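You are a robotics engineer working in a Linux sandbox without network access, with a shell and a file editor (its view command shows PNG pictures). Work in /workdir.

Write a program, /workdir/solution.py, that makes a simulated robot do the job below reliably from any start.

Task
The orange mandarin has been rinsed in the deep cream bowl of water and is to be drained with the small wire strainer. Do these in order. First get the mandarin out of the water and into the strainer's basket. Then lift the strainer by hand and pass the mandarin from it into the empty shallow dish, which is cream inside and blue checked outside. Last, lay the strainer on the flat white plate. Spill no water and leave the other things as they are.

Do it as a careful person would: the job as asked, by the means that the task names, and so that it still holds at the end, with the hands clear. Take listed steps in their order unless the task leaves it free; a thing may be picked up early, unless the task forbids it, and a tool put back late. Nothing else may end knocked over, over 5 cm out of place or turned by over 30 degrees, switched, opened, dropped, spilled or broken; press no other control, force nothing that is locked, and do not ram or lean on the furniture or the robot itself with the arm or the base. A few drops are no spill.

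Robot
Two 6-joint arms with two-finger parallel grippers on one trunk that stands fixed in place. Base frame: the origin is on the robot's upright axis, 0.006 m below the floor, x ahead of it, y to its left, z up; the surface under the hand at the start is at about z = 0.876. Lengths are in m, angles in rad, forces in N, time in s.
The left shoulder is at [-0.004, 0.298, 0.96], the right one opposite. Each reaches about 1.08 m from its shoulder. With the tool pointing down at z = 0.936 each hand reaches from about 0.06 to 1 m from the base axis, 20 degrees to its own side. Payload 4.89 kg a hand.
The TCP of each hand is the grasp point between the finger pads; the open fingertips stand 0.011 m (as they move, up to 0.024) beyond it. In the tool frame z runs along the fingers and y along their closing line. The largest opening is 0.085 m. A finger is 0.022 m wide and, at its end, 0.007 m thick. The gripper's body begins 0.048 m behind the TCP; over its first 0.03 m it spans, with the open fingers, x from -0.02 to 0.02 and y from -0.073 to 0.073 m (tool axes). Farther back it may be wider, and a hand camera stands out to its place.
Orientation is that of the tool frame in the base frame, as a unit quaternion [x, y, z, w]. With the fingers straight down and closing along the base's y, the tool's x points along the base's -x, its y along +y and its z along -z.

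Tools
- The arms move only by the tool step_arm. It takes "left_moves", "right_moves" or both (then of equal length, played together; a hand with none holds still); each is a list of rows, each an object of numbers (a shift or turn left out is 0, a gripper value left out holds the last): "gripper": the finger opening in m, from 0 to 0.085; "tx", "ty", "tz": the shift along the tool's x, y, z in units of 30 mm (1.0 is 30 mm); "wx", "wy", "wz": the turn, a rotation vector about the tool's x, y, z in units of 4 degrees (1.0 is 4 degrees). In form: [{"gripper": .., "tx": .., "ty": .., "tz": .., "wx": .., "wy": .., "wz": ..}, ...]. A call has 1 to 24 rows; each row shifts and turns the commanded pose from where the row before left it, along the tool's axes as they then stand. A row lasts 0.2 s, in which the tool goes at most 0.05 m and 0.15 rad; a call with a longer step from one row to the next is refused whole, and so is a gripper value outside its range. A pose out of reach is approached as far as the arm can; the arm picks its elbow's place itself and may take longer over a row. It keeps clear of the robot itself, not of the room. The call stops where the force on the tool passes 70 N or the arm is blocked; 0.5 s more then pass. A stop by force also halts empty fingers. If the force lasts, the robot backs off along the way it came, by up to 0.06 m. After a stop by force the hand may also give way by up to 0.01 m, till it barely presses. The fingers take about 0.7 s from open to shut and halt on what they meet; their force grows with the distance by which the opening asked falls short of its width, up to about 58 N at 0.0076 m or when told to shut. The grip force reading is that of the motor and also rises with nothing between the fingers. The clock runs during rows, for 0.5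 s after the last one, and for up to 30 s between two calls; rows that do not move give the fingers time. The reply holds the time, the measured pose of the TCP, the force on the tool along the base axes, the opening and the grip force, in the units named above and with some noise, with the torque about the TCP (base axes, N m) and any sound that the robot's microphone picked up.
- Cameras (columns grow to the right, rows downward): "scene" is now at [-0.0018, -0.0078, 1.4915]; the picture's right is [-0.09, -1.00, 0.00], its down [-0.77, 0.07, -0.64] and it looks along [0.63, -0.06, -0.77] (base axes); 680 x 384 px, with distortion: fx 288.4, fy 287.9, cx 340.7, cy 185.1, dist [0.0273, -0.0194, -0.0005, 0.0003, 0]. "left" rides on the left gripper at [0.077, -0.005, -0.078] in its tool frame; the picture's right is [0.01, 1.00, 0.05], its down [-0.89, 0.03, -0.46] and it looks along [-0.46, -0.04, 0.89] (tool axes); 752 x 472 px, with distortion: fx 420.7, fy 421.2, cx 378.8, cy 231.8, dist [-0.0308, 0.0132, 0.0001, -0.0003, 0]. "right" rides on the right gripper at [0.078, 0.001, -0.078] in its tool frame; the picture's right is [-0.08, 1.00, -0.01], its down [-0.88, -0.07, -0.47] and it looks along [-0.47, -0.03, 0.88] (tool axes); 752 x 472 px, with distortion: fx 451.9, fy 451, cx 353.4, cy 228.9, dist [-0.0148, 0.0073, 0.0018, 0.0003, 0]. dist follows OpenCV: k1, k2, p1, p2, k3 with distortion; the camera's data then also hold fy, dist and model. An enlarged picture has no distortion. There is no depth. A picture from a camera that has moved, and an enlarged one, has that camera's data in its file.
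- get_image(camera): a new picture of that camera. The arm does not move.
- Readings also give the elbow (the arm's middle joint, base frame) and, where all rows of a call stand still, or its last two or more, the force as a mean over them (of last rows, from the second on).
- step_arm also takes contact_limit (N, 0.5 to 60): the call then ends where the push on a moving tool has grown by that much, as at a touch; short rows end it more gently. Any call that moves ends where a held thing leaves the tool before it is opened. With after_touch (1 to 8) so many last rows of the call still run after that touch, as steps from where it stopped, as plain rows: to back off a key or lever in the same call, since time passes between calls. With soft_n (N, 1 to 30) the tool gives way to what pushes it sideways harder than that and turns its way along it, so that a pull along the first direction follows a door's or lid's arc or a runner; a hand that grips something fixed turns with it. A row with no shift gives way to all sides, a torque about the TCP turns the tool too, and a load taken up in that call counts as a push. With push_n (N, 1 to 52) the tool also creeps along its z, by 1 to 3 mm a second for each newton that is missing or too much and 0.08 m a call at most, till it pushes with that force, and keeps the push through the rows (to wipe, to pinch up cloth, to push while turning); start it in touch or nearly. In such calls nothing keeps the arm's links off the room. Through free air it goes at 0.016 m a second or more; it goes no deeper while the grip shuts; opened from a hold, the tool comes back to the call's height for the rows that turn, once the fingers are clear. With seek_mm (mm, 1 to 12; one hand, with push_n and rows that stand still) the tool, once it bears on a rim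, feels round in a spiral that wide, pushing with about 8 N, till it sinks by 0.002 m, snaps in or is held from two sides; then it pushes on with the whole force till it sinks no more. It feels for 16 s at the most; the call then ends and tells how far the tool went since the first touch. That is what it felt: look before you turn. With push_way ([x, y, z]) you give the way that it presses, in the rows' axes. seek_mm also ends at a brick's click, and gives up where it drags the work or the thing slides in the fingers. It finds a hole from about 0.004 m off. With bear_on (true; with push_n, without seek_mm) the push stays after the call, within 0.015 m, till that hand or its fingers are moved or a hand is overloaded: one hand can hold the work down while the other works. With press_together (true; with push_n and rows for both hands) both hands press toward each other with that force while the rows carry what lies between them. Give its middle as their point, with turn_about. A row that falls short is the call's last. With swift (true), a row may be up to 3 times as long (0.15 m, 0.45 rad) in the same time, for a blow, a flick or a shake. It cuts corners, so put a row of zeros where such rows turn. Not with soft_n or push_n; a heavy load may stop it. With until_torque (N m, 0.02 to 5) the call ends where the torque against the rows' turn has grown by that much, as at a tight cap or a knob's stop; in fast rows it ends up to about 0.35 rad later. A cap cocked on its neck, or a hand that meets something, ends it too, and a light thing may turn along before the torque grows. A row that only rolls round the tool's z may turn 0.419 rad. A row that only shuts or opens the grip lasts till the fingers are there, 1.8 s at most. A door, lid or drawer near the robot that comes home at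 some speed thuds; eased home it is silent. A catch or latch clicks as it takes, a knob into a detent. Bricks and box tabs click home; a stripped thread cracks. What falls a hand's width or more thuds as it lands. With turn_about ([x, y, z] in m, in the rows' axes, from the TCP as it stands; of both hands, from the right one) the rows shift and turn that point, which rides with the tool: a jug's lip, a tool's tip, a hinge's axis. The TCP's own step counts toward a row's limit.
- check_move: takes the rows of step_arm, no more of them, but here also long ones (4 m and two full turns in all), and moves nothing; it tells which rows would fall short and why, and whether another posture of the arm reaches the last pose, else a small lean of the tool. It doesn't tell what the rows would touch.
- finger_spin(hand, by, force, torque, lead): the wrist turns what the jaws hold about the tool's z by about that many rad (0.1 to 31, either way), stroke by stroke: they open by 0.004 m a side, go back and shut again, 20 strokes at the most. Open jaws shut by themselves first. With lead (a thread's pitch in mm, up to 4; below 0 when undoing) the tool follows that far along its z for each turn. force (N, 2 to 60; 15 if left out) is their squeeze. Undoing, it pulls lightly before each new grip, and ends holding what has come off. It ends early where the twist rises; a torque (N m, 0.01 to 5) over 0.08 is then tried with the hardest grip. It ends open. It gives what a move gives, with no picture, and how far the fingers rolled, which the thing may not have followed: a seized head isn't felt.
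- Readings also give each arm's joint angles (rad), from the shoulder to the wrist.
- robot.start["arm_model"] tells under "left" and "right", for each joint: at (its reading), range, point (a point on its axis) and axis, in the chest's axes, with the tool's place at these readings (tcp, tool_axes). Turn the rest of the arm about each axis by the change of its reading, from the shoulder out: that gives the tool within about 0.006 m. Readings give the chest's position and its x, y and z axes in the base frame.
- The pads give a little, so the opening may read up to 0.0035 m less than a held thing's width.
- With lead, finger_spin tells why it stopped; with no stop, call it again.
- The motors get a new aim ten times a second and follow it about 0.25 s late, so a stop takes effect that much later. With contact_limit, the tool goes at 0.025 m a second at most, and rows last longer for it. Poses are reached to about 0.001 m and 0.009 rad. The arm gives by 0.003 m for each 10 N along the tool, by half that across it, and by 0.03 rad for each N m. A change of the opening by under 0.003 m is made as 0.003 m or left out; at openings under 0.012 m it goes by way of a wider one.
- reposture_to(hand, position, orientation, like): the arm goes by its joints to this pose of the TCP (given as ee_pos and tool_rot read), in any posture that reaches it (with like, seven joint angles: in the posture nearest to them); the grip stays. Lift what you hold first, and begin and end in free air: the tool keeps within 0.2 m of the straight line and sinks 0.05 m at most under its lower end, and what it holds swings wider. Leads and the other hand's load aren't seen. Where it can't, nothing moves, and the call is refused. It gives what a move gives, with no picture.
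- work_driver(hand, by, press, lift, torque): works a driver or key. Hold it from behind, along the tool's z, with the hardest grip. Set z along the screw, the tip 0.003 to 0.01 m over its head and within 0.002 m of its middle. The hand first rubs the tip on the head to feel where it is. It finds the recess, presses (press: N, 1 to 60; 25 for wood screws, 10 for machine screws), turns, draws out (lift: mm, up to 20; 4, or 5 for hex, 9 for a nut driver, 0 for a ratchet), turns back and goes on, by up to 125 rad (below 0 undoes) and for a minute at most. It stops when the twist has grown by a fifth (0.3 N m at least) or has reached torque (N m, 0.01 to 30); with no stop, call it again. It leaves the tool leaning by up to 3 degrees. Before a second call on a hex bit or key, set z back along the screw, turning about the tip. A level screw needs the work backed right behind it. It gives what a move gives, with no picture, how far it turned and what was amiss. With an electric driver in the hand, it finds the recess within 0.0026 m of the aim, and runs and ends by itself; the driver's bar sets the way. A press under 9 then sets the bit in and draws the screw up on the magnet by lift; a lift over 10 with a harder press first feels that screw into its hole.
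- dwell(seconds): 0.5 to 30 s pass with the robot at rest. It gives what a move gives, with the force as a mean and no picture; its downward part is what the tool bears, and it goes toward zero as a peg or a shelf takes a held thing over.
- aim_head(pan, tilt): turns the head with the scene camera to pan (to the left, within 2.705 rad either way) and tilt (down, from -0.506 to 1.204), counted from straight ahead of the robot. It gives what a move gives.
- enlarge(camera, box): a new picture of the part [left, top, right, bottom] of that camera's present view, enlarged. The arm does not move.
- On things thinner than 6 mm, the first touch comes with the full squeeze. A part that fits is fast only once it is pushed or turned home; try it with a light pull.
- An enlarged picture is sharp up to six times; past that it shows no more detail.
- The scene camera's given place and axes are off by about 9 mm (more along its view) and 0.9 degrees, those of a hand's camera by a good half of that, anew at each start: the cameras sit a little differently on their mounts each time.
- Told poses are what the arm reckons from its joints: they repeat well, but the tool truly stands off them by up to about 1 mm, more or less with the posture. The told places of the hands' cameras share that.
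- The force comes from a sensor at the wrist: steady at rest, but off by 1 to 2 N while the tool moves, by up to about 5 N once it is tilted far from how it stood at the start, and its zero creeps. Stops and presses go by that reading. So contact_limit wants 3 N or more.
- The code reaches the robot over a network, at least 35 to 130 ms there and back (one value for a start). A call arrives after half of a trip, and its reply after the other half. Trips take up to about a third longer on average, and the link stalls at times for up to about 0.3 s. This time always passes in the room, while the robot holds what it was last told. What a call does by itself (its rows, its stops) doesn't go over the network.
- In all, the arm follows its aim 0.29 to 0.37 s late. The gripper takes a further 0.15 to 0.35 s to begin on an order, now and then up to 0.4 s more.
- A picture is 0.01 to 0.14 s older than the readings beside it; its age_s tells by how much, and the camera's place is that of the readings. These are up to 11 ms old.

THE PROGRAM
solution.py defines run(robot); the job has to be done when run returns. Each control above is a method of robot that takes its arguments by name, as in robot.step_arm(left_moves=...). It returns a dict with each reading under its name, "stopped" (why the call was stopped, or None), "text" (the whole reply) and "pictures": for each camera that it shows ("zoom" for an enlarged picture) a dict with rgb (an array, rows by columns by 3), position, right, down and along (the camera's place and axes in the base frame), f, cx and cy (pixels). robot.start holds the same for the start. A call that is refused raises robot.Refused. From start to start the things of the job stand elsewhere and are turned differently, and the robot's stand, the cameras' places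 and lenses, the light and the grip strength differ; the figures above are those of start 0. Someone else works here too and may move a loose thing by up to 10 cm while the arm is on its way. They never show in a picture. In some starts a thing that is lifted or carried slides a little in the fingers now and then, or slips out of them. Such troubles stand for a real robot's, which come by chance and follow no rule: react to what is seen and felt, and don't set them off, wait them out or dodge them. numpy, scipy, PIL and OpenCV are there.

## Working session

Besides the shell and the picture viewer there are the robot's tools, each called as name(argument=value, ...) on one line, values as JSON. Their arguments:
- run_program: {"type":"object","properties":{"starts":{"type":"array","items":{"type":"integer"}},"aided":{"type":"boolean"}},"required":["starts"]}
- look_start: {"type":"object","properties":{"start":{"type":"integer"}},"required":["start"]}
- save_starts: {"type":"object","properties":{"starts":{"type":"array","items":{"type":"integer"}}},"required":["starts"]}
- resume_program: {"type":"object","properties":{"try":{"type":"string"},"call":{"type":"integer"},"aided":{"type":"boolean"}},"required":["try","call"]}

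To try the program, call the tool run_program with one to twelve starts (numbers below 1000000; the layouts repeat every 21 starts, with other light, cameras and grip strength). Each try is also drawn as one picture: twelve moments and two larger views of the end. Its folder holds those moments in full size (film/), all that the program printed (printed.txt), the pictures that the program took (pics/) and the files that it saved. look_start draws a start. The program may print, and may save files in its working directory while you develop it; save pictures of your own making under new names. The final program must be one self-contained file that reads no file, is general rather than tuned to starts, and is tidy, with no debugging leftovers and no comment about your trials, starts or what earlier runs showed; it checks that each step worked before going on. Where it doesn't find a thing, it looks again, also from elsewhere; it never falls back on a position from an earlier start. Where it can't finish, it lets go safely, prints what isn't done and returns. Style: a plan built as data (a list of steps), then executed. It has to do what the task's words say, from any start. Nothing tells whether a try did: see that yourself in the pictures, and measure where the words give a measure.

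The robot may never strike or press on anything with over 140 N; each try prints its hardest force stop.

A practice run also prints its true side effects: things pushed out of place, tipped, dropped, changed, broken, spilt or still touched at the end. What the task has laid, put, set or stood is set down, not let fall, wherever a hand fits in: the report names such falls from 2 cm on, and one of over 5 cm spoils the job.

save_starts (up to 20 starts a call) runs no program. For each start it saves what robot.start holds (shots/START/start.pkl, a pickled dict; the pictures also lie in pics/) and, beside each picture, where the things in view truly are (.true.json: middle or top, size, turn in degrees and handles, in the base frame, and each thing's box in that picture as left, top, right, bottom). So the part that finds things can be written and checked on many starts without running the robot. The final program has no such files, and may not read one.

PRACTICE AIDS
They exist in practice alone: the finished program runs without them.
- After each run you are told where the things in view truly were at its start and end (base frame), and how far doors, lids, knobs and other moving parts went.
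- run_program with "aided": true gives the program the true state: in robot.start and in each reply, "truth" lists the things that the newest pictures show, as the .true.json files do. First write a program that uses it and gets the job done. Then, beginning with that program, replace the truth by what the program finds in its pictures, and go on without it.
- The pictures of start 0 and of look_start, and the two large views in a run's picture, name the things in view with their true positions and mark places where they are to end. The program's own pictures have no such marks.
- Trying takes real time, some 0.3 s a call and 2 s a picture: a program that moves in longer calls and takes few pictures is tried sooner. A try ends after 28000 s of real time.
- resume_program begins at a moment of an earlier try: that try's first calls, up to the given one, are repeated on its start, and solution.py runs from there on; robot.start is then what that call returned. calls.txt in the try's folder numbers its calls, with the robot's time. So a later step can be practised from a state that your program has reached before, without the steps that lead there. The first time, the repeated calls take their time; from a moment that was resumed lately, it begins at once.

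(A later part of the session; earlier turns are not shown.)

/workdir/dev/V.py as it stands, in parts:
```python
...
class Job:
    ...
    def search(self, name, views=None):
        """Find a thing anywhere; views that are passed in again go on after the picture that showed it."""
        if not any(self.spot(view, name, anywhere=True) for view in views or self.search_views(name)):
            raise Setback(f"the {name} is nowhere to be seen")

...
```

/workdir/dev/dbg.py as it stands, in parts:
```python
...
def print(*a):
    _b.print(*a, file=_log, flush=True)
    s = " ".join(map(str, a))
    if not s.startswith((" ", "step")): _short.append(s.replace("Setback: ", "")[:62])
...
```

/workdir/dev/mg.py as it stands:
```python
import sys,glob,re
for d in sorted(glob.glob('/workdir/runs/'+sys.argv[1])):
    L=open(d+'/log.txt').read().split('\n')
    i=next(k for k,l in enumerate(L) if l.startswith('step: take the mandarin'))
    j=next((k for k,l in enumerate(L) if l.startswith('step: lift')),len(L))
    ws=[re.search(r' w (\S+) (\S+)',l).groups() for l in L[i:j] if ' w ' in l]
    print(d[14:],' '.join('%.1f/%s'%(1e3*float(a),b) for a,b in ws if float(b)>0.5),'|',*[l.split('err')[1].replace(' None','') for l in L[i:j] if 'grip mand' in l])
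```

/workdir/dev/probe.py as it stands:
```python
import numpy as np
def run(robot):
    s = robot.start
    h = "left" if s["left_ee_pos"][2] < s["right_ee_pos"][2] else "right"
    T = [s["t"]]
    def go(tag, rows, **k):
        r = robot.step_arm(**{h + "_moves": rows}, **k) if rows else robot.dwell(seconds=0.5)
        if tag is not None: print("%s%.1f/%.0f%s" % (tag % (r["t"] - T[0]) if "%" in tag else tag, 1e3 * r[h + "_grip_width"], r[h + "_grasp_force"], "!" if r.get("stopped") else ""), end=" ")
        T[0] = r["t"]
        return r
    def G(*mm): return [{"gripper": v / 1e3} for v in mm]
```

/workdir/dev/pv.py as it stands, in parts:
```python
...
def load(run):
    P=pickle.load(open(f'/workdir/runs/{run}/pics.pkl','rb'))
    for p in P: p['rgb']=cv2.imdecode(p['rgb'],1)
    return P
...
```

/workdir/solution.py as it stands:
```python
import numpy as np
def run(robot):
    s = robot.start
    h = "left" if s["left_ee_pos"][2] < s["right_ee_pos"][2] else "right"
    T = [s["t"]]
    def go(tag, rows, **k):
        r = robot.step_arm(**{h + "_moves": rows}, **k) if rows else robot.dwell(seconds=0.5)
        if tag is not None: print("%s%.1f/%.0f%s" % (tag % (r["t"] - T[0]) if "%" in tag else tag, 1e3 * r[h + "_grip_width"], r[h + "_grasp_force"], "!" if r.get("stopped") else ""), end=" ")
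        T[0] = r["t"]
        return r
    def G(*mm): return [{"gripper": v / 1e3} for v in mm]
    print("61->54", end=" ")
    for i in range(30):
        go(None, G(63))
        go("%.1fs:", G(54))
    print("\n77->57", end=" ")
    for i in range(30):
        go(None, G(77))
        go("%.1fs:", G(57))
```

```bash
cd /workdir; for d in runs/0{46,47,48,50,52,53,54,55,56,59,64,65}_start1057; do echo == $d; if [ -f $d/log.txt ]; then python3 dev/mg.py $(basename $d) | cut -c1-220; else head -c 900 $d/printed.txt; fi; done; sed -n '/step: take the mandarin/,/step: set the/p' runs/046_start1057/log.txt | cut -c1-200 | tail -14
```

```text
== runs/046_start1057
046_start1057 50.2/39.5 51.3/7.0 50.5/10.0 47.1/24.0 47.5/23.6 47.5/17.3 47.5/16.9 47.5/16.9 |  [0.5 3.3 1.7]  [-0.4 9.9 3.7]  [-0.3 9.8 3.6]
== runs/047_start1057
62:62.3/0 61:60.8/0 60:60.0/1 59:59.7/0 58:57.8/0 57:57.8/0 56:56.6/2 56:56.2/3 56:56.2/2 55:55.5/0 54:54.3/0 20.299999999999997
== runs/048_start1057
== runs/050_start1057
left 63:63.1/0>63.1/0 60:60.4/0>60.4/1 57:57.4/1>57.4/0 54:53.6/9>53.6/9 51:52.8/14>52.8/14 48:50.5/28>50.5/27 45:47.1/22>47.1/23
== runs/052_start1057
left [256] 63:63.1/0>63.1/0 60:60.4/1>60.4/0 57:57.8/17>57.8/17 54:56.6/22>56.6/22 51:58.1/0>51.7/0 [219]
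== runs/053_start1057
== runs/054_start1057
054_start1057 60.8/1.6 60.4/2.5 60.0/3.6 56.6/0.9 56.2/2.1 55.9/3.4 55.5/4.5 55.1/8.1 55.1/6.5 55.1/7.7 55.1/6.6 55.1/7.2 |  [0.6 1.2 1.6]  [0.9 -0.5 1.2]  [0.6 -0.0 0.8]
== runs/055_start1057
== runs/056_start1057
== runs/059_start1057
059_start1057 60.4/1.1 60.0/2.0 59.7/3.5 59.3/4.6 59.3/4.0 59.3/4.2 59.3/4.5 59.3/4.0 |  [1.1 0.2 1.8]  [0.1 0.8 1.9]  [0.3 1.1 1.5]
== runs/064_start1057
064_start1057 59.3/5.3 59.3/4.5 59.3/4.3 59.3/4.7 59.3/4.6 |  [0.9 1.2 0.9]  [-0.3 1.0 1.1]  [0.4 1.2 1.6]
== runs/065_start1057
065_start1057 59.3/4.1 58.1/9.1 58.1/7.9 58.1/8.1 58.1/7.3 58.1/7.0 |  [-0.1 1.5 0.7]  [-1.2 0.9 0.9]  [-0.9 1.4 1.7]
    #51 t82 left rows 11 [0.4348, 0.2854, 1.0011] w 0.0775 0.1 F [0.1, -0.5, -0.2] q6 1.223 
    #52 pic 24 left
  spot bowl True [434.8 285.4 941.3] err [0.8 1.4 33.3] [(0.97, 1.01)]
  spot mandarin True [434.4 285.5 906.3] err [0.4 1.5 1.3] in bowl [(0.97, 1.01)]
    #53 t86 left rows 17 [0.4347, 0.2854, 0.9167] w 0.0775 0.2 F [-0.6, 0.1, -0.1] q6 1.223 
    #54 t88 left rows 1 [0.4347, 0.2853, 0.9168] w 0.0547 0.0 F [-0.4, 0.4, 0.0] q6 1.223 
    #55 t89 left rows 1 [0.4347, 0.2853, 0.9171] w 0.0513 7.0 F [-0.5, 0.3, 0.9] q6 1.232 
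    #56 t91 left rows 1 [0.4348, 0.2852, 0.9172] w 0.0505 10.0 F [-0.5, -0.3, 2.1] q6 1.23 
    #57 t93 left rows 1 [0.4352, 0.285, 0.9177] w 0.0471 24.0 F [0.5, -0.7, 3.9] q6 1.23 
      truth mandarin [0.434, 0.283, 0.963] yaw -92.0 tilt 2
    #58 t96 left rows 13 [0.4343, 0.2858, 0.9761] w 0.0475 23.6 F [-0.3, -0.1, -1.8] q6 1.229 
    #59 pic 25 left
  grip mandarin [-0.3 1.0 11.4]  err [0.5 3.3 1.7] None
step: set the mandarin in the basketTraceback (most recent call last):
  File "/workdir/dev/mg.py", line 4, in <module>
    i=next(k for k,l in enumerate(L) if l.startswith('step: take the mandarin'))
StopIteration
Traceback (most recent call last):
  File "/workdir/dev/mg.py", line 4, in <module>
    i=next(k for k,l in enumerate(L) if l.startswith('step: take the mandarin'))
StopIteration
Traceback (most recent call last):
  File "/workdir/dev/mg.py", line 4, in <module>
    i=next(k for k,l in enumerate(L) if l.startswith('step: take the mandarin'))
StopIteration
Traceback (most recent call last):
  File "/workdir/dev/mg.py", line 4, in <module>
    i=next(k for k,l in enumerate(L) if l.startswith('step: take the mandarin'))
StopIteration
```

```bash
cd /workdir; sed -n '/step: take the mandarin/,/step: set the/p' runs/046_start1057/log.txt | cut -c1-170 | grep ' w '; sed -n 54,62p runs/046_start1057/calls.txt; cat runs/052_start1057/solution.py | head -30
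```

```text
    #31 t42 right rows 16 [0.5362, -0.1437, 1.1148] w 0.0851 0.0 F [0.1, -0.7, -0.6] q6 0.311 
    #33 t44 left rows 1 [0.3808, 0.4803, 1.1997] w 0.0771 0.1 F [0.1, 0.0, -0.6] q6 -0.609 
    #34 t48 right rows 16 [0.3593, -0.6203, 1.197] w 0.0851 0.1 F [-0.5, -0.1, -0.4] q6 -0.974 
    #35 t50 left rows 8 [0.4342, 0.2812, 1.1312] w 0.0771 0.2 F [0.3, 0.2, -0.1] q6 0.194 
    #37 t54 left rows 11 [0.4351, 0.2853, 1.0015] w 0.0771 0.0 F [-0.2, -0.2, 0.1] q6 1.223 
    #39 t58 left rows 18 [0.4343, 0.2851, 0.9169] w 0.0771 0.1 F [0.3, -0.2, -0.7] q6 1.23 
    #40 t60 left rows 1 [0.4344, 0.285, 0.9183] w 0.0502 39.5 F [1.3, 0.1, 4.4] q6 1.225 
    #41 t61 left rows 12 [0.4338, 0.2851, 0.9285] w 0.0555 0.0 F [0.2, 0.5, -1.1] q6 1.225 stopped in row 3 (left hand): the held thing left the tool; the commanded pose 
    #42 t64 left rows 11 [0.4335, 0.2851, 1.0254] w 0.0555 0.1 F [0.0, 0.1, -0.8] q6 1.225 
    #44 t67 left rows 12 [0.3797, 0.4799, 1.1992] w 0.0555 0.1 F [0.5, -0.2, -0.5] q6 -0.613 
    #45 t71 right rows 15 [0.5343, -0.1554, 1.118] w 0.0851 0.1 F [0.7, -0.4, -0.7] q6 0.309 
    #47 t72 left rows 1 [0.3796, 0.4799, 1.1994] w 0.0775 0.2 F [0.3, -0.4, -0.5] q6 -0.611 
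    #48 t76 right rows 15 [0.3614, -0.6211, 1.198] w 0.0851 0.1 F [-0.5, -0.1, -0.8] q6 -0.97 
    #49 t78 left rows 8 [0.4324, 0.281, 1.1596] w 0.0775 0.1 F [-0.5, 0.8, -0.4] q6 0.19 
    #51 t82 left rows 11 [0.4348, 0.2854, 1.0011] w 0.0775 0.1 F [0.1, -0.5, -0.2] q6 1.223 
    #53 t86 left rows 17 [0.4347, 0.2854, 0.9167] w 0.0775 0.2 F [-0.6, 0.1, -0.1] q6 1.223 
    #54 t88 left rows 1 [0.4347, 0.2853, 0.9168] w 0.0547 0.0 F [-0.4, 0.4, 0.0] q6 1.223 
    #55 t89 left rows 1 [0.4347, 0.2853, 0.9171] w 0.0513 7.0 F [-0.5, 0.3, 0.9] q6 1.232 
    #56 t91 left rows 1 [0.4348, 0.2852, 0.9172] w 0.0505 10.0 F [-0.5, -0.3, 2.1] q6 1.23 
    #57 t93 left rows 1 [0.4352, 0.285, 0.9177] w 0.0471 24.0 F [0.5, -0.7, 3.9] q6 1.23 
    #58 t96 left rows 13 [0.4343, 0.2858, 0.9761] w 0.0475 23.6 F [-0.3, -0.1, -1.8] q6 1.229 
54 87.6 s step_arm
55 89.1 s step_arm
56 91.1 s step_arm
57 93.0 s step_arm
58 96.3 s step_arm
59 96.4 s get_image
60 101.9 s step_arm
61 102.0 s get_image
62 104.7 s step_arm
import numpy as np, cv2
def run(robot):
    s=min(("left","right"),key=lambda s:robot.start[s+"_ee_pos"][2])
    out=[]
    def mv(rows): return robot.step_arm(**{s+"_moves":rows})
    def width():
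        mv([{"gripper":0.077}])
        p=robot.get_image(camera=s)["pictures"][s]["rgb"].astype(float)
        m=(p[...,0]>1.9*p[...,2])&(p[...,0]>60)
        out.append("[%d]"%m.sum(1).max())
    mv([{"wz":1.125}]*10); width()
    for a in [0.063,0.060,0.057,0.054,0.051]:
        r=mv([{"gripper":a}])
        q=robot.dwell(seconds=1)
        out.append("%.0f:%.1f/%.0f>%.1f/%.0f"%(a*1000,r[s+"_grip_width"]*1000,r[s+"_grasp_force"],q[s+"_grip_width"]*1000,q[s+"_grasp_force"]))
    width()
    print(s," ".join(out))
```

```bash
cd /workdir; cat dev/probe.py - > solution.py <<'E'
    print("54 at once", end=" ")
    for i in range(30):
        go(None, G(70))
        go("", [{"gripper": 0.054, "tx": 0.04 * (-1) ** i}])
        go(">", None)
    print("\n54 by a ramp", end=" ")
    for i in range(30):
        go(None, G(70))
        go("%.1fs:", G(66, 62, 58, 54))
E
```

```text
(no output)
```

resume_program(try="067_start2027", call=41)

```text
start 2027: the program ran to its end; ended at 267 s after 150 calls; force stops 0; side effects: mandarin broken; the hand isn't clear of mandarin; picture: runs/078_start2027/film.png
truly, at the start (base frame, m): mandarin middle [0.583, 0.182, 0.894], turned -77.0 degrees; tea strainer middle [0.512, -0.178, 0.887], turned -77.0 degrees; checked dish middle [0.506, 0.024, 0.878], turned 87.0 degrees; side plate middle [0.892, 0.24, 0.873], turned -37.0 degrees; cereal bowl middle [0.583, 0.182, 0.897], turned -77.0 degrees; tea bag middle [0.728, 0.157, 0.866]; enamel mug middle [0.708, 0.047, 0.903], turned 141.0 degrees; tea bag middle [0.735, 0.221, 0.866]; enamel mug middle [0.723, -0.128, 0.903], turned -140.0 degrees; sugar bowl lid middle [0.886, 0.016, 0.937], turned -108.0 degrees; linen drawer middle [0.559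, -0.27, 0.734], slid to 0.0 (shut 0.0, open 0.36)
truly, at the end (base frame, m): mandarin middle [0.589, 0.186, 0.894], turned -78.0 degrees; tea strainer middle [0.512, -0.178, 0.887], turned -77.0 degrees; checked dish middle [0.506, 0.024, 0.878], turned 87.0 degrees; side plate middle [0.892, 0.24, 0.873], turned -37.0 degrees; cereal bowl middle [0.583, 0.182, 0.897], turned -77.0 degrees; tea bag middle [0.728, 0.157, 0.866]; tea bag middle [0.735, 0.221, 0.866]; enamel mug middle [0.708, 0.047, 0.903], turned 141.0 degrees; utensil drawer middle [0.609, 0.404, 0.734], slid to 0.0 (shut 0.0, open 0.36); enamel mug middle [0.723, -0.128, 0.903], turned -140.0 degrees; sugar bowl middle [0.886, 0.016, 0.895], turned -108.0 degrees; sugar bowl lid middle [0.886, 0.016, 0.937], turned -108.0 degrees; draining board middle [0.605, -0.711, 0.868], turned -94.0 degrees; tea tin middle [1.023, 0.091, 0.917], turned -86.0 degrees
truly, parts that move: linen drawer slides from 0 (shut) to 360 (open) mm: 0 at the start, 0 to 0 on the way, 0 at the end; utensil drawer slides from 0 (shut) to 360 (open) mm: 0 at the start, 0 to 0 on the way, 0 at the end
54 at once 57.2/14 >57.2/14 56.8/17 >56.8/15 57.2/14 >57.2/13 56.8/17 >56.8/15 56.8/13 >56.8/13 57.2/12 >57.2/12 57.2/12 >56.8/15 56.8/14 >56.8/13 56.8/12 >57.2/13 57.2/13 >56.8/16 56.8/13 >56.8/13 57.2/16 >56.8/16 56.8/13 >56.8/13 56.8/12 >56.8/12 57.2/12 >57.2/12 56.8/16 >56.8/16 56.8/13 >56.8/13 56.8/12 >56.8/12 57.2/12 >57.2/12 56.8/12 >56.8/12 56.8/12 >56.8/12 57.2/12 >56.8/16 56.8/13 >56.8/13 56.8/12 >56.8/12 57.2/12 >57.2/12 56.8/17 >56.8/16 56.8/14 >56.8/13 56.8/13 >56.8/12 56.4/16 >56.8/15 56.8/13 >56.8/14 
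54 by a ramp 2.6s:56.0/0! 1.7s:54.0/0 1.7s:54.0/0 1.7s:54.8/0 1.6s:54.0/0 1.6s:53.6/0 1.8s:54.4/0 1.9s:53.6/0 1.7s:53.6/0 2.0s:54.4/0 1.8s:54.0/0 1.6s:53.6/0 1.9s:54.4/0 1.9s:54.0/0 1.9s:53.6/0 1.6s:54.4/0 1.8s:54.0/0 1.5s:54.4/0 1.7s:54.0/0 1.6s:54.0/0 1.6s:54.0/0 1.6s:54.8/0 1.7s:54.4/0 1.9s:54.0/0 1.7s:53.6/0 2.2s:53.6/0 1.8s:54.4/0 1.6s:54.0/0 1.7s:53.6/0 1.7s:54.4/0
```

```bash
cd /workdir; cat dev/probe.py - > solution.py <<'E'
    go(None, G(70))
    for i in range(50):
        go(None, G(77))
        go("%.1fs:", G(54))
E
```

```text
(no output)
```

resume_program(try="046_start1057", call=39)

```text
start 1057: the program ran to its end; ended at 201 s after 101 calls; force stops 0; side effects: mandarin broken; the hand isn't clear of mandarin; picture: runs/079_start1057/film.png
truly, at the start (base frame, m): mandarin middle [0.434, 0.284, 0.905], turned -96.0 degrees; tea strainer middle [0.547, -0.17, 0.898], turned 116.0 degrees; checked dish middle [0.386, 0.007, 0.89], turned -87.0 degrees; side plate middle [0.69, 0.476, 0.884], turned 162.0 degrees; cereal bowl middle [0.434, 0.284, 0.908], turned -96.0 degrees; enamel mug middle [0.61, 0.164, 0.914], turned 155.0 degrees; sponge middle [0.67, -0.387, 0.892]; tea bag middle [0.62, 0.254, 0.878]; milk pan middle [0.736, -0.287, 0.923], turned 116.0 degrees; tea bag middle [0.619, 0.319, 0.878]; enamel mug middle [0.729, 0.018, 0.914], turned -178.0 degrees; linen drawer middle [0.509, -0.191, 0.745], slid to 0.0 (shut 0.0, open 0.36)
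truly, at the end (base frame, m): mandarin middle [0.435, 0.284, 0.905], turned -95.0 degrees; tea strainer middle [0.547, -0.17, 0.898], turned 116.0 degrees; checked dish middle [0.386, 0.007, 0.89], turned -87.0 degrees; side plate middle [0.69, 0.476, 0.884], turned 162.0 degrees; cereal bowl middle [0.434, 0.284, 0.908], turned -96.0 degrees; tea bag middle [0.619, 0.319, 0.878]; tea bag middle [0.62, 0.254, 0.878]; enamel mug middle [0.61, 0.164, 0.914], turned 155.0 degrees; utensil drawer middle [0.47, 0.483, 0.745], slid to 0.0 (shut 0.0, open 0.36); draining board middle [0.611, -0.623, 0.88], turned -86.0 degrees; enamel mug middle [0.729, 0.018, 0.914], turned -178.0 degrees; sugar bowl middle [0.858, 0.175, 0.907], turned -83.0 degrees; sugar bowl lid middle [0.858, 0.175, 0.95], turned -83.0 degrees; left igniter button middle [0.501, -0.886, 0.871], slid to -0.0 (shut 0.0, open 0.003)
truly, parts that move: linen drawer slides from 0 (shut) to 360 (open) mm: 0 at the start, 0 to 0 on the way, 0 at the end; utensil drawer slides from 0 (shut) to 360 (open) mm: 0 at the start, 0 to 0 on the way, 0 at the end; dial turns from 0 (shut) to 355 (open) degrees: 0 at the start, 0 to 0 on the way, 0 at the end; main switch turns from 0 (shut) to 48 (open) degrees: 48 at the start, 48 to 48 on the way, 48 at the end; left igniter button slides from 0 (shut) to 3 (open) mm: -0 at the start, -0 to -0 on the way, -0 at the end
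1.5s:51.7/52 1.5s:54.0/0 1.5s:54.0/0 1.3s:54.0/0 1.3s:54.0/0 1.4s:54.0/0 1.5s:54.0/0 1.3s:54.0/0 1.3s:54.0/0 1.5s:54.0/0 1.3s:54.3/0 1.6s:54.3/0 1.5s:54.3/0 1.3s:54.3/0 1.5s:54.3/0 1.5s:54.3/0 1.5s:54.3/0 1.3s:54.3/0 1.3s:54.3/0 1.3s:54.3/0 1.3s:54.3/0 1.4s:54.3/0 1.3s:54.3/0 1.3s:54.3/0 1.5s:54.3/0 1.7s:54.3/0 1.3s:54.3/0 1.3s:54.3/0 1.5s:54.3/0 1.5s:54.3/0 1.3s:54.3/0 1.6s:54.3/0 1.3s:54.3/0 1.7s:54.3/0 1.5s:54.3/0 1.3s:54.3/0 1.3s:54.3/0 1.3s:54.7/0 1.5s:54.7/0 1.5s:54.7/0 1.3s:54.7/0 1.5s:53.6/0 1.3s:53.6/0 1.5s:53.6/0 1.5s:53.6/0 1.3s:53.6/0 1.3s:53.6/0 1.5s:53.6/0 1.3s:53.6/0 1.3s:53.6/0
```

```bash
cd /workdir; cat dev/probe.py - > solution.py <<'E'
    for a in list(range(63, 86)) * 2:
        go(None, G(85 if a < 75 else 65)); go(None, G(a))
        r = go("%d:%%.1fs:" % a, G(54))
        if r[h + "_grip_width"] < 0.0555: break
E
```

```text
(no output)
```

resume_program(try="046_start1057", call=39)

```text
start 1057: the program ran to its end; ended at 63 s after 3 calls; force stops 0; side effects: mandarin broken; the hand isn't clear of mandarin; picture: runs/080_start1057/film.png
truly, at the start (base frame, m): mandarin middle [0.434, 0.284, 0.905], turned -96.0 degrees; tea strainer middle [0.547, -0.17, 0.898], turned 116.0 degrees; checked dish middle [0.386, 0.007, 0.89], turned -87.0 degrees; side plate middle [0.69, 0.476, 0.884], turned 162.0 degrees; cereal bowl middle [0.434, 0.284, 0.908], turned -96.0 degrees; enamel mug middle [0.61, 0.164, 0.914], turned 155.0 degrees; sponge middle [0.67, -0.387, 0.892]; tea bag middle [0.62, 0.254, 0.878]; milk pan middle [0.736, -0.287, 0.923], turned 116.0 degrees; tea bag middle [0.619, 0.319, 0.878]; enamel mug middle [0.729, 0.018, 0.914], turned -178.0 degrees; linen drawer middle [0.509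, -0.191, 0.745], slid to 0.0 (shut 0.0, open 0.36)
truly, at the end (base frame, m): mandarin middle [0.434, 0.284, 0.905], turned -95.0 degrees; tea strainer middle [0.547, -0.17, 0.898], turned 116.0 degrees; checked dish middle [0.386, 0.007, 0.89], turned -87.0 degrees; side plate middle [0.69, 0.476, 0.884], turned 162.0 degrees; cereal bowl middle [0.434, 0.284, 0.908], turned -96.0 degrees; tea bag middle [0.619, 0.319, 0.878]; tea bag middle [0.62, 0.254, 0.878]; enamel mug middle [0.61, 0.164, 0.914], turned 155.0 degrees; utensil drawer middle [0.47, 0.483, 0.745], slid to 0.0 (shut 0.0, open 0.36); draining board middle [0.611, -0.623, 0.88], turned -86.0 degrees; enamel mug middle [0.729, 0.018, 0.914], turned -178.0 degrees; sugar bowl middle [0.858, 0.175, 0.907], turned -83.0 degrees; sugar bowl lid middle [0.858, 0.175, 0.95], turned -83.0 degrees; left igniter button middle [0.501, -0.886, 0.871], slid to -0.0 (shut 0.0, open 0.003)
truly, parts that move: linen drawer slides from 0 (shut) to 360 (open) mm: 0 at the start, 0 to 0 on the way, 0 at the end; utensil drawer slides from 0 (shut) to 360 (open) mm: 0 at the start, 0 to 0 on the way, 0 at the end; left igniter button slides from 0 (shut) to 3 (open) mm: -0 at the start, -0 to -0 on the way, -0 at the end
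63:2.3s:54.3/0!
```

```bash
cd /workdir; cat dev/probe.py - > solution.py <<'E'
    first = s[h + "_ee_pos"][0] > 0.5
    for a in ([54, 53, 52, 51, 50, 49, 48, 47, 46] if first else [57, 57, 56.5, 56.5, 56, 56, 55.5, 55.5, 55, 55, 54.5, 54.5, 54, 54, 53]):
        go(None, G(77))
        go("| %g: %%.1fs:" % a, G(a))
        r = go(">", None)
        if r[h + "_grasp_force"] < 2: break
E
```

```text
(no output)
```

resume_program(try="067_start2027", call=41)

```text
start 2027: the program ran to its end; ended at 102 s after 27 calls; force stops 0; side effects: mandarin broken; mandarin is still touched; picture: runs/081_start2027/film.png
truly, at the start (base frame, m): mandarin middle [0.583, 0.182, 0.894], turned -77.0 degrees; tea strainer middle [0.512, -0.178, 0.887], turned -77.0 degrees; checked dish middle [0.506, 0.024, 0.878], turned 87.0 degrees; side plate middle [0.892, 0.24, 0.873], turned -37.0 degrees; cereal bowl middle [0.583, 0.182, 0.897], turned -77.0 degrees; tea bag middle [0.728, 0.157, 0.866]; enamel mug middle [0.708, 0.047, 0.903], turned 141.0 degrees; tea bag middle [0.735, 0.221, 0.866]; enamel mug middle [0.723, -0.128, 0.903], turned -140.0 degrees; sugar bowl lid middle [0.886, 0.016, 0.937], turned -108.0 degrees; linen drawer middle [0.559, -0.27, 0.734], slid to 0.0 (shut 0.0, open 0.36)
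truly, at the end (base frame, m): mandarin middle [0.585, 0.183, 0.894], turned -77.0 degrees; tea strainer middle [0.512, -0.178, 0.887], turned -77.0 degrees; checked dish middle [0.506, 0.024, 0.878], turned 87.0 degrees; side plate middle [0.892, 0.24, 0.873], turned -37.0 degrees; cereal bowl middle [0.583, 0.182, 0.897], turned -77.0 degrees; tea bag middle [0.728, 0.157, 0.866]; tea bag middle [0.735, 0.221, 0.866]; enamel mug middle [0.708, 0.047, 0.903], turned 141.0 degrees; utensil drawer middle [0.609, 0.404, 0.734], slid to 0.0 (shut 0.0, open 0.36); enamel mug middle [0.723, -0.128, 0.903], turned -140.0 degrees; sugar bowl middle [0.886, 0.016, 0.895], turned -108.0 degrees; sugar bowl lid middle [0.886, 0.016, 0.937], turned -108.0 degrees; draining board middle [0.605, -0.711, 0.868], turned -94.0 degrees; tea tin middle [1.023, 0.091, 0.917], turned -86.0 degrees
truly, parts that move: linen drawer slides from 0 (shut) to 360 (open) mm: 0 at the start, 0 to 0 on the way, 0 at the end; utensil drawer slides from 0 (shut) to 360 (open) mm: 0 at the start, 0 to 0 on the way, 0 at the end
| 54: 1.5s:57.2/13 >57.2/14 | 53: 2.3s:56.4/16 >56.4/16 | 52: 2.2s:54.8/17 >54.8/17 | 51: 2.1s:54.4/17 >54.4/17 | 50: 1.5s:53.6/18 >53.6/18 | 49: 2.2s:52.4/20 >52.4/20 | 48: 2.2s:52.0/20 >51.6/21 | 47: 2.0s:50.8/22 >50.8/21 | 46: 2.2s:50.0/23 >50.0/22
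```

resume_program(try="046_start1057", call=39)

```text
start 1057: the program ran to its end; ended at 86 s after 21 calls; force stops 0; side effects: mandarin broken; the hand isn't clear of mandarin; picture: runs/082_start1057/film.png
truly, at the start (base frame, m): mandarin middle [0.434, 0.284, 0.905], turned -96.0 degrees; tea strainer middle [0.547, -0.17, 0.898], turned 116.0 degrees; checked dish middle [0.386, 0.007, 0.89], turned -87.0 degrees; side plate middle [0.69, 0.476, 0.884], turned 162.0 degrees; cereal bowl middle [0.434, 0.284, 0.908], turned -96.0 degrees; enamel mug middle [0.61, 0.164, 0.914], turned 155.0 degrees; sponge middle [0.67, -0.387, 0.892]; tea bag middle [0.62, 0.254, 0.878]; milk pan middle [0.736, -0.287, 0.923], turned 116.0 degrees; tea bag middle [0.619, 0.319, 0.878]; enamel mug middle [0.729, 0.018, 0.914], turned -178.0 degrees; linen drawer middle [0.509, -0.191, 0.745], slid to 0.0 (shut 0.0, open 0.36)
truly, at the end (base frame, m): mandarin middle [0.434, 0.285, 0.905], turned -95.0 degrees; tea strainer middle [0.547, -0.17, 0.898], turned 116.0 degrees; checked dish middle [0.386, 0.007, 0.89], turned -87.0 degrees; side plate middle [0.69, 0.476, 0.884], turned 162.0 degrees; cereal bowl middle [0.434, 0.284, 0.908], turned -96.0 degrees; tea bag middle [0.619, 0.319, 0.878]; tea bag middle [0.62, 0.254, 0.878]; enamel mug middle [0.61, 0.164, 0.914], turned 155.0 degrees; utensil drawer middle [0.47, 0.483, 0.745], slid to 0.0 (shut 0.0, open 0.36); draining board middle [0.611, -0.623, 0.88], turned -86.0 degrees; enamel mug middle [0.729, 0.018, 0.914], turned -178.0 degrees; sugar bowl middle [0.858, 0.175, 0.907], turned -83.0 degrees; sugar bowl lid middle [0.858, 0.175, 0.95], turned -83.0 degrees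; left igniter button middle [0.501, -0.886, 0.871], slid to -0.0 (shut 0.0, open 0.003)
truly, parts that move: linen drawer slides from 0 (shut) to 360 (open) mm: 0 at the start, 0 to 0 on the way, 0 at the end; utensil drawer slides from 0 (shut) to 360 (open) mm: 0 at the start, 0 to 0 on the way, 0 at the end; left igniter button slides from 0 (shut) to 3 (open) mm: -0 at the start, -0 to -0 on the way, -0 at the end
| 57: 1.3s:57.8/11 >57.8/11 | 57: 1.3s:58.1/9 >58.1/9 | 56.5: 1.6s:58.1/9 >58.1/9 | 56.5: 1.5s:57.8/10 >57.8/10 | 56: 1.3s:57.4/12 >57.4/12 | 56: 1.8s:57.4/11 >57.4/11 | 55.5: 2.2s:55.5/0! >55.5/0
```

```bash
cd /workdir; for r in 023 029 030 031 032 033 034 035 036 037 046; do d=$(ls -d runs/${r}_* | head -1); echo $r $(grep -h "FRUIT_SQUASH" $d/solution.py | cut -c1-110 | tr -s ' ' | tr '\n' ';'); done
cat > dev/st.py <<'E'
import sys,glob,re
rows=[]
for pat in sys.argv[1:]:
  for d in sorted(glob.glob('/workdir/runs/'+pat)):
    try: L=open(d+'/log.txt').read().split('\n')
    except OSError: continue
    T={int(l.split()[0]):float(l.split()[1]) for l in open(d+'/calls.txt')}
    i=next((k for k,l in enumerate(L) if l.startswith('step: take the mandarin')),None)
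    if i is None: continue
    j=next((k for k,l in enumerate(L) if l.startswith('step: lift')),len(L))
    def P(ls): return [(int(m[1]),m[2],1e3*float(m[3]),float(m[4])) for m in (re.search(r'#(\d+) t\S+ (\w+) rows.* w (\S+) (\S+)',l) for l in ls) if m]
    a=[x for x in P(L[i:j]) if x[3]>1]; b=[x for x in P(L[j:]) if x[3]>15]
    if a and b: rows.append((b[0][3],b[0][1][0],a[0][1][0],a[0][2],a[0][3],T[a[0][0]]-T[a[0][0]-1],d[14:].replace('_start',':')))
for k,r in enumerate(sorted(rows)): print('%.0f%s %s %.1f/%4.1f %.1fs %-9s'%r,end=' | ' if k%3<2 else '\n')
E
python3 dev/st.py '029_*' '03[0-7]_*' '046_*'
```

```text
023 FRUIT_SQUASH, FIRM_HOLD = 0.007, 10.0 # the peel gives: closing this far under its width holds it without br; for opening in np.arange(2 dev pics runs shots solution.py start0 tools_view.py FRUIT_RADIUS - FRUIT_SQUASH, 0.04, -0.003):;
029 FRUIT_SQUASH, FIRM_HOLD = 0.007, 10.0 # the peel gives: closing this far under its width holds it without br; for opening in np.arange(2 dev pics runs shots solution.py start0 tools_view.py FRUIT_RADIUS - FRUIT_SQUASH, 0.04, -0.003):;
030 FRUIT_SQUASH, FIRM_HOLD = 0.007, 10.0 # the peel gives: closing this far under its width holds it without br; for opening in np.arange(2 dev pics runs shots solution.py start0 tools_view.py FRUIT_RADIUS - FRUIT_SQUASH, 0.04, -0.003):;
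031 FRUIT_SQUASH, FIRM_HOLD = 0.007, 10.0 # the peel gives: closing this far under its width holds it without br; for opening in np.arange(2 dev pics runs shots solution.py start0 tools_view.py FRUIT_RADIUS - FRUIT_SQUASH, 0.04, -0.003):;
032 FRUIT_SQUASH, FIRM_HOLD = 0.007, 10.0 # the peel gives: closing this far under its width holds it without br; for opening in np.arange(2 dev pics runs shots solution.py start0 tools_view.py FRUIT_RADIUS - FRUIT_SQUASH, 0.04, -0.003):;
033 FRUIT_SQUASH, FIRM_HOLD = 0.007, 10.0 # the peel gives: closing this far under its width holds it without br; for opening in np.arange(2 dev pics runs shots solution.py start0 tools_view.py FRUIT_RADIUS - FRUIT_SQUASH, 0.04, -0.003):;
034 FRUIT_SQUASH, FIRM_HOLD = 0.008, 10.0 # the peel gives: closing this far under its width holds it without br; for opening in np.arange(2 dev pics runs shots solution.py start0 tools_view.py FRUIT_RADIUS - FRUIT_SQUASH, 0.04, -0.003):;
035 FRUIT_SQUASH, FIRM_HOLD = 0.008, 10.0 # the peel gives: closing this far under its width holds it without br; for opening in np.arange(2 dev pics runs shots solution.py start0 tools_view.py FRUIT_RADIUS - FRUIT_SQUASH, 0.04, -0.003):;
036 FRUIT_SQUASH, FIRM_HOLD = 0.008, 10.0 # the peel gives: closing this far under its width holds it without br; for opening in np.arange(2 dev pics runs shots solution.py start0 tools_view.py FRUIT_RADIUS - FRUIT_SQUASH, 0.04, -0.003):;
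037 FRUIT_SQUASH, FIRM_HOLD = 0.008, 10.0 # the peel gives: closing this far under its width holds it without br; for opening in np.arange(2 dev pics runs shots solution.py start0 tools_view.py FRUIT_RADIUS - FRUIT_SQUASH, 0.04, -0.003):;
046 FRUIT_SQUASH, FIRM_HOLD = 0.008, 10.0 # the peel gives: closing this far under its width holds it without br; for opening in np.arange(2 dev pics runs shots solution.py start0 tools_view.py FRUIT_RADIUS - FRUIT_SQUASH, 0.04, -0.003):;
15r r 56.8/16.7 1.6s 032:1024  | 16l l 56.8/16.3 2.1s 033:1031  | 16r r 58.8/19.7 1.4s 033:1029 
16r r 58.0/20.9 2.1s 036:0     | 16r r 58.0/27.1 2.2s 046:1058  | 16r l 58.9/24.3 2.3s 033:1030 
16r l 59.2/14.5 2.4s 034:1039  | 16r l 57.3/23.4 2.2s 035:1051  | 16r r 57.3/20.3 1.3s 034:1037 
16l l 56.8/24.4 2.0s 031:1018  | 16r l 56.8/24.6 2.1s 037:10    | 16r r 57.2/22.8 2.3s 036:6    
16r r 58.0/19.4 2.3s 046:1056  | 16r r 58.8/31.6 2.2s 029:20    | 16l l 58.8/24.5 2.2s 035:1042 
16r r 57.3/19.6 2.4s 035:1041  | 17r r 59.3/17.9 1.4s 037:14    | 17r l 56.4/14.7 1.3s 034:1036 
17r l 56.4/15.3 1.3s 033:1036  | 17r l 58.4/13.7 1.4s 035:1048  | 17r l 57.6/19.2 2.2s 031:1005 
17r l 58.9/11.0 1.6s 037:9     | 17r r 57.1/15.7 1.5s 033:1034  | 17r l 58.0/14.6 2.2s 034:1026 
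17r r 58.9/12.8 2.2s 035:1045  | 17l l 57.5/11.5 2.1s 034:1040  | 17r r 58.5/17.0 1.9s 035:1043 
18r l 58.0/10.1 1.3s 030:1012  | 18r r 57.6/20.0 2.2s 046:1053  | 18r r 58.3/22.9 2.3s 046:1054 
18r r 57.6/27.4 2.2s 036:1     | 18r r 58.7/11.0 2.1s 031:1003  | 18r r 58.7/11.2 2.1s 032:1003 
18r r 58.9/23.6 2.4s 036:5     | 18l l 57.6/17.9 2.2s 037:11    | 18r l 58.0/22.2 2.2s 035:1047 
18r l 58.4/32.5 1.5s 033:1027  | 18r r 57.7/21.4 1.6s 033:1035  | 18l r 58.0/12.4 1.9s 030:1010 
18r l 57.6/17.2 2.2s 036:4     | 18r r 57.0/13.1 2.1s 033:1025  | 18r l 50.2/39.5 1.5s 046:1057 
18l l 57.7/15.3 2.3s 035:1044  | 18r r 58.7/17.6 2.0s 035:1049  | 18l l 58.0/14.1 2.0s 033:1026 
18r l 58.0/19.3 2.1s 029:1005  | 18r r 58.7/11.0 2.1s 029:1003  | 18r r 57.3/15.8 1.3s 037:12   
18r l 57.6/16.4 2.2s 030:1017  | 19r l 57.5/20.6 1.5s 030:1016  | 19r r 58.0/26.9 2.2s 030:1013 
19r r 59.5/14.9 2.2s 033:1032  | 19l l 57.9/11.0 2.2s 037:13    | 19r r 57.7/18.4 1.5s 029:12   
20r r 57.7/21.0 2.2s 036:3     | 20r r 58.1/13.3 1.6s 031:1014  | 20r r 58.1/22.9 1.3s 029:1001 
20r r 58.3/30.2 2.1s 029:1004  | 20l l 58.0/23.2 1.3s 036:2     | 20r r 57.2/18.4 1.4s 035:1046 
20r r 58.3/14.4 1.6s 030:1014  | 20l l 58.8/15.1 1.6s 032:1023  | 21l l 57.7/17.9 2.8s 032:1021 
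21r r 56.7/15.4 2.0s 035:1050  | 21r r 58.3/12.5 1.3s 029:16    | 21r r 58.3/29.0 1.3s 030:1011 
21r l 58.8/34.1 2.1s 033:1033  | 21r r 56.8/15.2 1.3s 029:1007  | 21r r 58.1/11.0 2.3s 030:1008 
21l l 58.0/38.6 2.3s 035:1052  | 23l l 57.1/18.9 1.5s 046:1061  | 23r r 58.0/34.4 2.2s 046:1055 
23r l 56.7/22.8 2.1s 036:7     | 24r l 57.6/25.5 2.3s 046:1060  | 53r r 56.8/16.8 2.3s 033:1028 
70l r 57.5/26.1 2.3s 030:1019  | 71r r 58.5/32.5 2.3s 037:8     | 72r l 57.1/15.9 1.5s 034:1038 
72r r 58.0/27.1 2.4s 031:1013  | 77r r 57.5/27.7 2.2s 031:1020  | 83r l 57.0/24.2 1.7s 029:1006 
84l l 57.9/30.8 2.3s 029:1002  | 85r r 57.3/24.1 2.3s 046:1062  | 87r l 57.5/24.2 2.1s 030:1009 
87r l 58.1/23.4 1.4s 030:1015  | 87r l 58.0/36.9 2.0s 032:1018  | 88r l 57.6/37.0 2.3s 030:1018 
88r r 57.5/24.1 1.9s 032:1022  | 93r l 58.3/27.5 2.3s 046:1059  | 93l l 56.6/22.2 1.5s 037:15   
```

```bash
cd /workdir; sed -i 's/if a and b: rows.append((b\[0\]\[3\],/if a and b: rows.append((max(x[3] for x in b[:4]),/' dev/st.py; echo asked55; python3 dev/st.py '029_*' '03[0-3]_*'; echo; echo asked54; python3 dev/st.py '03[4-7]_*' '046_*'; echo; python3 dev/st.py '068_*' '06[45]_*'; echo; grep -h -o '"name": "mandarin".\{0,200\}' shots/*/pics/*scene.true.json 2>/dev/null | head -2; python3 - <<'E'
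import json,glob
S=set()
for f in glob.glob('/workdir/shots/*/**/*.true.json',recursive=True):
    j=json.load(open(f)); j=j if isinstance(j,list) else j.get('things',j)
    for t in j:
        if t['name']=='mandarin': S.add((f.split('/')[3],tuple(t['size'])))
print(sorted(set(s[1] for s in S)),len(S))
E
```

```text
asked55
18r r 58.7/11.2 2.1s 032:1003  | 18r r 58.7/11.0 2.1s 029:1003  | 19r r 59.5/14.9 2.2s 033:1032 
20r r 58.7/11.0 2.1s 031:1003  | 21r r 58.1/11.0 2.3s 030:1008  | 31l l 58.0/14.1 2.0s 033:1026 
32r l 58.0/10.1 1.3s 030:1012  | 34l r 58.0/12.4 1.9s 030:1010  | 34r l 57.6/16.4 2.2s 030:1017 
35l l 58.8/15.1 1.6s 032:1023  | 37r r 58.3/12.5 1.3s 029:16    | 41r r 57.0/13.1 2.1s 033:1025 
42r r 58.3/14.4 1.6s 030:1014  | 42r r 58.1/22.9 1.3s 029:1001  | 42r r 58.1/13.3 1.6s 031:1014 
43l l 57.7/17.9 2.8s 032:1021  | 44r l 56.4/15.3 1.3s 033:1036  | 51r l 58.4/32.5 1.5s 033:1027 
52r l 58.0/19.3 2.1s 029:1005  | 52r l 57.6/19.2 2.2s 031:1005  | 53r l 58.9/24.3 2.3s 033:1030 
53l l 56.8/16.3 2.1s 033:1031  | 53r r 56.8/16.8 2.3s 033:1028  | 54r r 58.8/19.7 1.4s 033:1029 
68r r 57.1/15.7 1.5s 033:1034  | 69r r 58.8/31.6 2.2s 029:20    | 70r l 57.5/20.6 1.5s 030:1016 
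70l r 57.5/26.1 2.3s 030:1019  | 72r r 57.7/18.4 1.5s 029:12    | 73r r 58.0/27.1 2.4s 031:1013 
75r r 58.0/26.9 2.2s 030:1013  | 77r r 57.5/27.7 2.2s 031:1020  | 83r r 58.3/30.2 2.1s 029:1004 
83r l 57.0/24.2 1.7s 029:1006  | 84l l 57.9/30.8 2.3s 029:1002  | 87r l 58.8/34.1 2.1s 033:1033 
87r l 57.5/24.2 2.1s 030:1009  | 88r l 58.0/36.9 2.0s 032:1018  | 88r l 57.6/37.0 2.3s 030:1018 
88r l 58.1/23.4 1.4s 030:1015  | 88r r 57.5/24.1 1.9s 032:1022  | 90r r 58.3/29.0 1.3s 030:1011 
90r r 56.8/16.7 1.6s 032:1024  | 90l l 56.8/24.4 2.0s 031:1018  | 90r r 56.8/15.2 1.3s 029:1007 
93r r 57.7/21.4 1.6s 033:1035  | 
asked54
18r l 58.9/11.0 1.6s 037:9     | 19l l 57.9/11.0 2.2s 037:13    | 27r l 59.2/14.5 2.4s 034:1039 
28l l 57.5/11.5 2.1s 034:1040  | 29l l 57.7/15.3 2.3s 035:1044  | 32r l 58.0/14.6 2.2s 034:1026 
32r r 58.5/17.0 1.9s 035:1043  | 33r r 58.9/12.8 2.2s 035:1045  | 38r l 58.4/13.7 1.4s 035:1048 
40r r 58.7/17.6 2.0s 035:1049  | 42r r 56.7/15.4 2.0s 035:1050  | 44l l 58.8/24.5 2.2s 035:1042 
44r l 56.4/14.7 1.3s 034:1036  | 45r r 58.0/19.4 2.3s 046:1056  | 45r r 59.3/17.9 1.4s 037:14   
46r l 57.6/17.2 2.2s 036:4     | 47r r 57.3/19.6 2.4s 035:1041  | 47r r 57.3/20.3 1.3s 034:1037 
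49r r 58.3/22.9 2.3s 046:1054  | 50r r 58.9/23.6 2.4s 036:5     | 57l l 57.6/17.9 2.2s 037:11   
57r l 57.3/23.4 2.2s 035:1051  | 58r r 58.0/20.9 2.1s 036:0     | 61r r 57.6/20.0 2.2s 046:1053 
62r l 58.0/22.2 2.2s 035:1047  | 62l l 58.0/23.2 1.3s 036:2     | 64r r 57.7/21.0 2.2s 036:3    
64r r 57.6/27.4 2.2s 036:1     | 65r r 57.2/22.8 2.3s 036:6     | 71r r 58.5/32.5 2.3s 037:8    
72r l 57.1/15.9 1.5s 034:1038  | 73r r 57.3/15.8 1.3s 037:12    | 74r l 50.2/39.5 1.5s 046:1057 
78r l 57.6/25.5 2.3s 046:1060  | 78r r 57.2/18.4 1.4s 035:1046  | 86l l 58.0/38.6 2.3s 035:1052 
86r r 57.3/24.1 2.3s 046:1062  | 89r r 58.0/27.1 2.2s 046:1058  | 90l l 57.1/18.9 1.5s 046:1061 
92r l 56.7/22.8 2.1s 036:7     | 93r l 58.3/27.5 2.3s 046:1059  | 93l l 56.6/22.2 1.5s 037:15   
94r l 56.8/24.6 2.1s 037:10    | 96r r 58.0/34.4 2.2s 046:1055  | 
18r r 60.5/ 4.1 1.4s 064:1003  | 27l l 59.9/ 2.7 1.4s 064:1073  | 38r l 60.1/ 3.9 1.3s 064:1048 
44r l 59.2/ 1.8 1.4s 064:1036  | 45r r 59.6/ 5.1 1.3s 065:1076  | 55r l 59.7/ 8.0 1.9s 064:1075 
55r r 59.5/ 5.4 1.3s 068:2022  | 57l l 60.9/ 9.5 1.1s 064:2006  | 61l l 59.2/ 5.0 1.2s 068:2027 
74r l 59.3/ 5.3 1.1s 064:1057  | 74r l 59.3/ 4.1 1.1s 065:1057  | 75r r 60.0/ 7.1 1.3s 064:1013 
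75r r 60.0/ 7.0 1.4s 065:1013  | 76r r 59.1/ 4.8 1.3s 065:1046  | 85l l 59.6/ 6.2 1.2s 068:2031 

"name": "mandarin", "centre": [0.522, 0.158, 0.907], "size": [0.062, 0.062, 0.046], "yaw": -112.0, "tilt": 0, "foot_top_z": [0.884, 0.93], "box": [241, 170, 266, 191]}, {"name": "tea strainer", "centre": [0.492, -0.244
"name": "mandarin", "centre": [0.454, 0.226, 0.897], "size": [0.062, 0.062, 0.046], "yaw": -73.0, "tilt": 0, "foot_top_z": [0.874, 0.92], "box": [258, 207, 286, 231]}, {"name": "tea strainer", "centre": [0.408, -0.219,
[(0.062, 0.062, 0.046)] 21
```

```bash
cd /workdir; cat dev/probe.py - > solution.py <<'E'
    for i in range(40):
        go(None, G(77))
        r = go("%.1fs:", [{"gripper": 0.054, "wz": 0.2}, {"gripper": 0.0572, "wz": -0.2}, {}, {}, {}])
        if r[h + "_grasp_force"] < 1: break
E
```

```text
(no output)
```

resume_program(try="067_start2027", call=41)

```text
start 2027: the program ran to its end; ended at 123 s after 40 calls; force stops 0; side effects: mandarin broken; the hand isn't clear of mandarin; picture: runs/083_start2027/film.png
truly, at the start (base frame, m): mandarin middle [0.583, 0.182, 0.894], turned -77.0 degrees; tea strainer middle [0.512, -0.178, 0.887], turned -77.0 degrees; checked dish middle [0.506, 0.024, 0.878], turned 87.0 degrees; side plate middle [0.892, 0.24, 0.873], turned -37.0 degrees; cereal bowl middle [0.583, 0.182, 0.897], turned -77.0 degrees; tea bag middle [0.728, 0.157, 0.866]; enamel mug middle [0.708, 0.047, 0.903], turned 141.0 degrees; tea bag middle [0.735, 0.221, 0.866]; enamel mug middle [0.723, -0.128, 0.903], turned -140.0 degrees; sugar bowl lid middle [0.886, 0.016, 0.937], turned -108.0 degrees; linen drawer middle [0.559, -0.27, 0.734], slid to 0.0 (shut 0.0, open 0.36)
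truly, at the end (base frame, m): mandarin middle [0.583, 0.183, 0.894], turned -69.0 degrees; tea strainer middle [0.512, -0.178, 0.887], turned -77.0 degrees; checked dish middle [0.506, 0.024, 0.878], turned 87.0 degrees; side plate middle [0.892, 0.24, 0.873], turned -37.0 degrees; cereal bowl middle [0.583, 0.182, 0.897], turned -77.0 degrees; tea bag middle [0.728, 0.157, 0.866]; tea bag middle [0.735, 0.221, 0.866]; enamel mug middle [0.708, 0.047, 0.903], turned 141.0 degrees; utensil drawer middle [0.609, 0.404, 0.734], slid to 0.0 (shut 0.0, open 0.36); enamel mug middle [0.723, -0.128, 0.903], turned -140.0 degrees; sugar bowl middle [0.886, 0.016, 0.895], turned -108.0 degrees; sugar bowl lid middle [0.886, 0.016, 0.937], turned -108.0 degrees; draining board middle [0.605, -0.711, 0.868], turned -94.0 degrees; tea tin middle [1.023, 0.091, 0.917], turned -86.0 degrees
truly, parts that move: linen drawer slides from 0 (shut) to 360 (open) mm: 0 at the start, 0 to 0 on the way, 0 at the end; utensil drawer slides from 0 (shut) to 360 (open) mm: 0 at the start, 0 to 0 on the way, 0 at the end
1.7s:58.4/5 1.6s:58.4/6 1.6s:58.4/5 1.7s:58.4/6 1.7s:58.4/6 1.7s:58.4/6 1.6s:58.4/6 1.6s:58.4/6 1.7s:58.4/6 1.7s:58.8/6 1.7s:58.8/6 1.6s:58.8/6 1.6s:58.8/7 1.6s:58.8/7 1.7s:58.8/6 1.7s:59.2/6 1.7s:59.2/6 1.6s:59.2/7 2.3s:58.8/7 2.9s:58.0/0
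```

resume_program(try="046_start1057", call=39)

```text
start 1057: the program ran to its end; ended at 62 s after 2 calls; force stops 0; side effects: mandarin broken; the hand isn't clear of mandarin; picture: runs/084_start1057/film.png
truly, at the start (base frame, m): mandarin middle [0.434, 0.284, 0.905], turned -96.0 degrees; tea strainer middle [0.547, -0.17, 0.898], turned 116.0 degrees; checked dish middle [0.386, 0.007, 0.89], turned -87.0 degrees; side plate middle [0.69, 0.476, 0.884], turned 162.0 degrees; cereal bowl middle [0.434, 0.284, 0.908], turned -96.0 degrees; enamel mug middle [0.61, 0.164, 0.914], turned 155.0 degrees; sponge middle [0.67, -0.387, 0.892]; tea bag middle [0.62, 0.254, 0.878]; milk pan middle [0.736, -0.287, 0.923], turned 116.0 degrees; tea bag middle [0.619, 0.319, 0.878]; enamel mug middle [0.729, 0.018, 0.914], turned -178.0 degrees; linen drawer middle [0.509, -0.191, 0.745], slid to 0.0 (shut 0.0, open 0.36)
truly, at the end (base frame, m): mandarin middle [0.434, 0.284, 0.905], turned -95.0 degrees; tea strainer middle [0.547, -0.17, 0.898], turned 116.0 degrees; checked dish middle [0.386, 0.007, 0.89], turned -87.0 degrees; side plate middle [0.69, 0.476, 0.884], turned 162.0 degrees; cereal bowl middle [0.434, 0.284, 0.908], turned -96.0 degrees; tea bag middle [0.619, 0.319, 0.878]; tea bag middle [0.62, 0.254, 0.878]; enamel mug middle [0.61, 0.164, 0.914], turned 155.0 degrees; utensil drawer middle [0.47, 0.483, 0.745], slid to 0.0 (shut 0.0, open 0.36); draining board middle [0.611, -0.623, 0.88], turned -86.0 degrees; enamel mug middle [0.729, 0.018, 0.914], turned -178.0 degrees; sugar bowl middle [0.858, 0.175, 0.907], turned -83.0 degrees; sugar bowl lid middle [0.858, 0.175, 0.95], turned -83.0 degrees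; left igniter button middle [0.501, -0.886, 0.871], slid to -0.0 (shut 0.0, open 0.003)
truly, parts that move: linen drawer slides from 0 (shut) to 360 (open) mm: 0 at the start, 0 to 0 on the way, 0 at the end; utensil drawer slides from 0 (shut) to 360 (open) mm: 0 at the start, 0 to 0 on the way, 0 at the end; left igniter button slides from 0 (shut) to 3 (open) mm: -0 at the start, -0 to -0 on the way, -0 at the end
2.7s:57.4/0
```

```bash
cd /workdir; cat dev/probe.py - > solution.py <<'E'
    go(None, [{"wz": 1.125}] * 10)
    for i in range(24):
        r = go("|%d: %%.1fs:" % (45 - 5 * (i // 2)), G(54))
        if r[h + "_grip_width"] < 0.055: break
        go(None, G(77))
        if i % 2: go(None, [{"wz": -1.25}])
E
```

```text
(no output)
```

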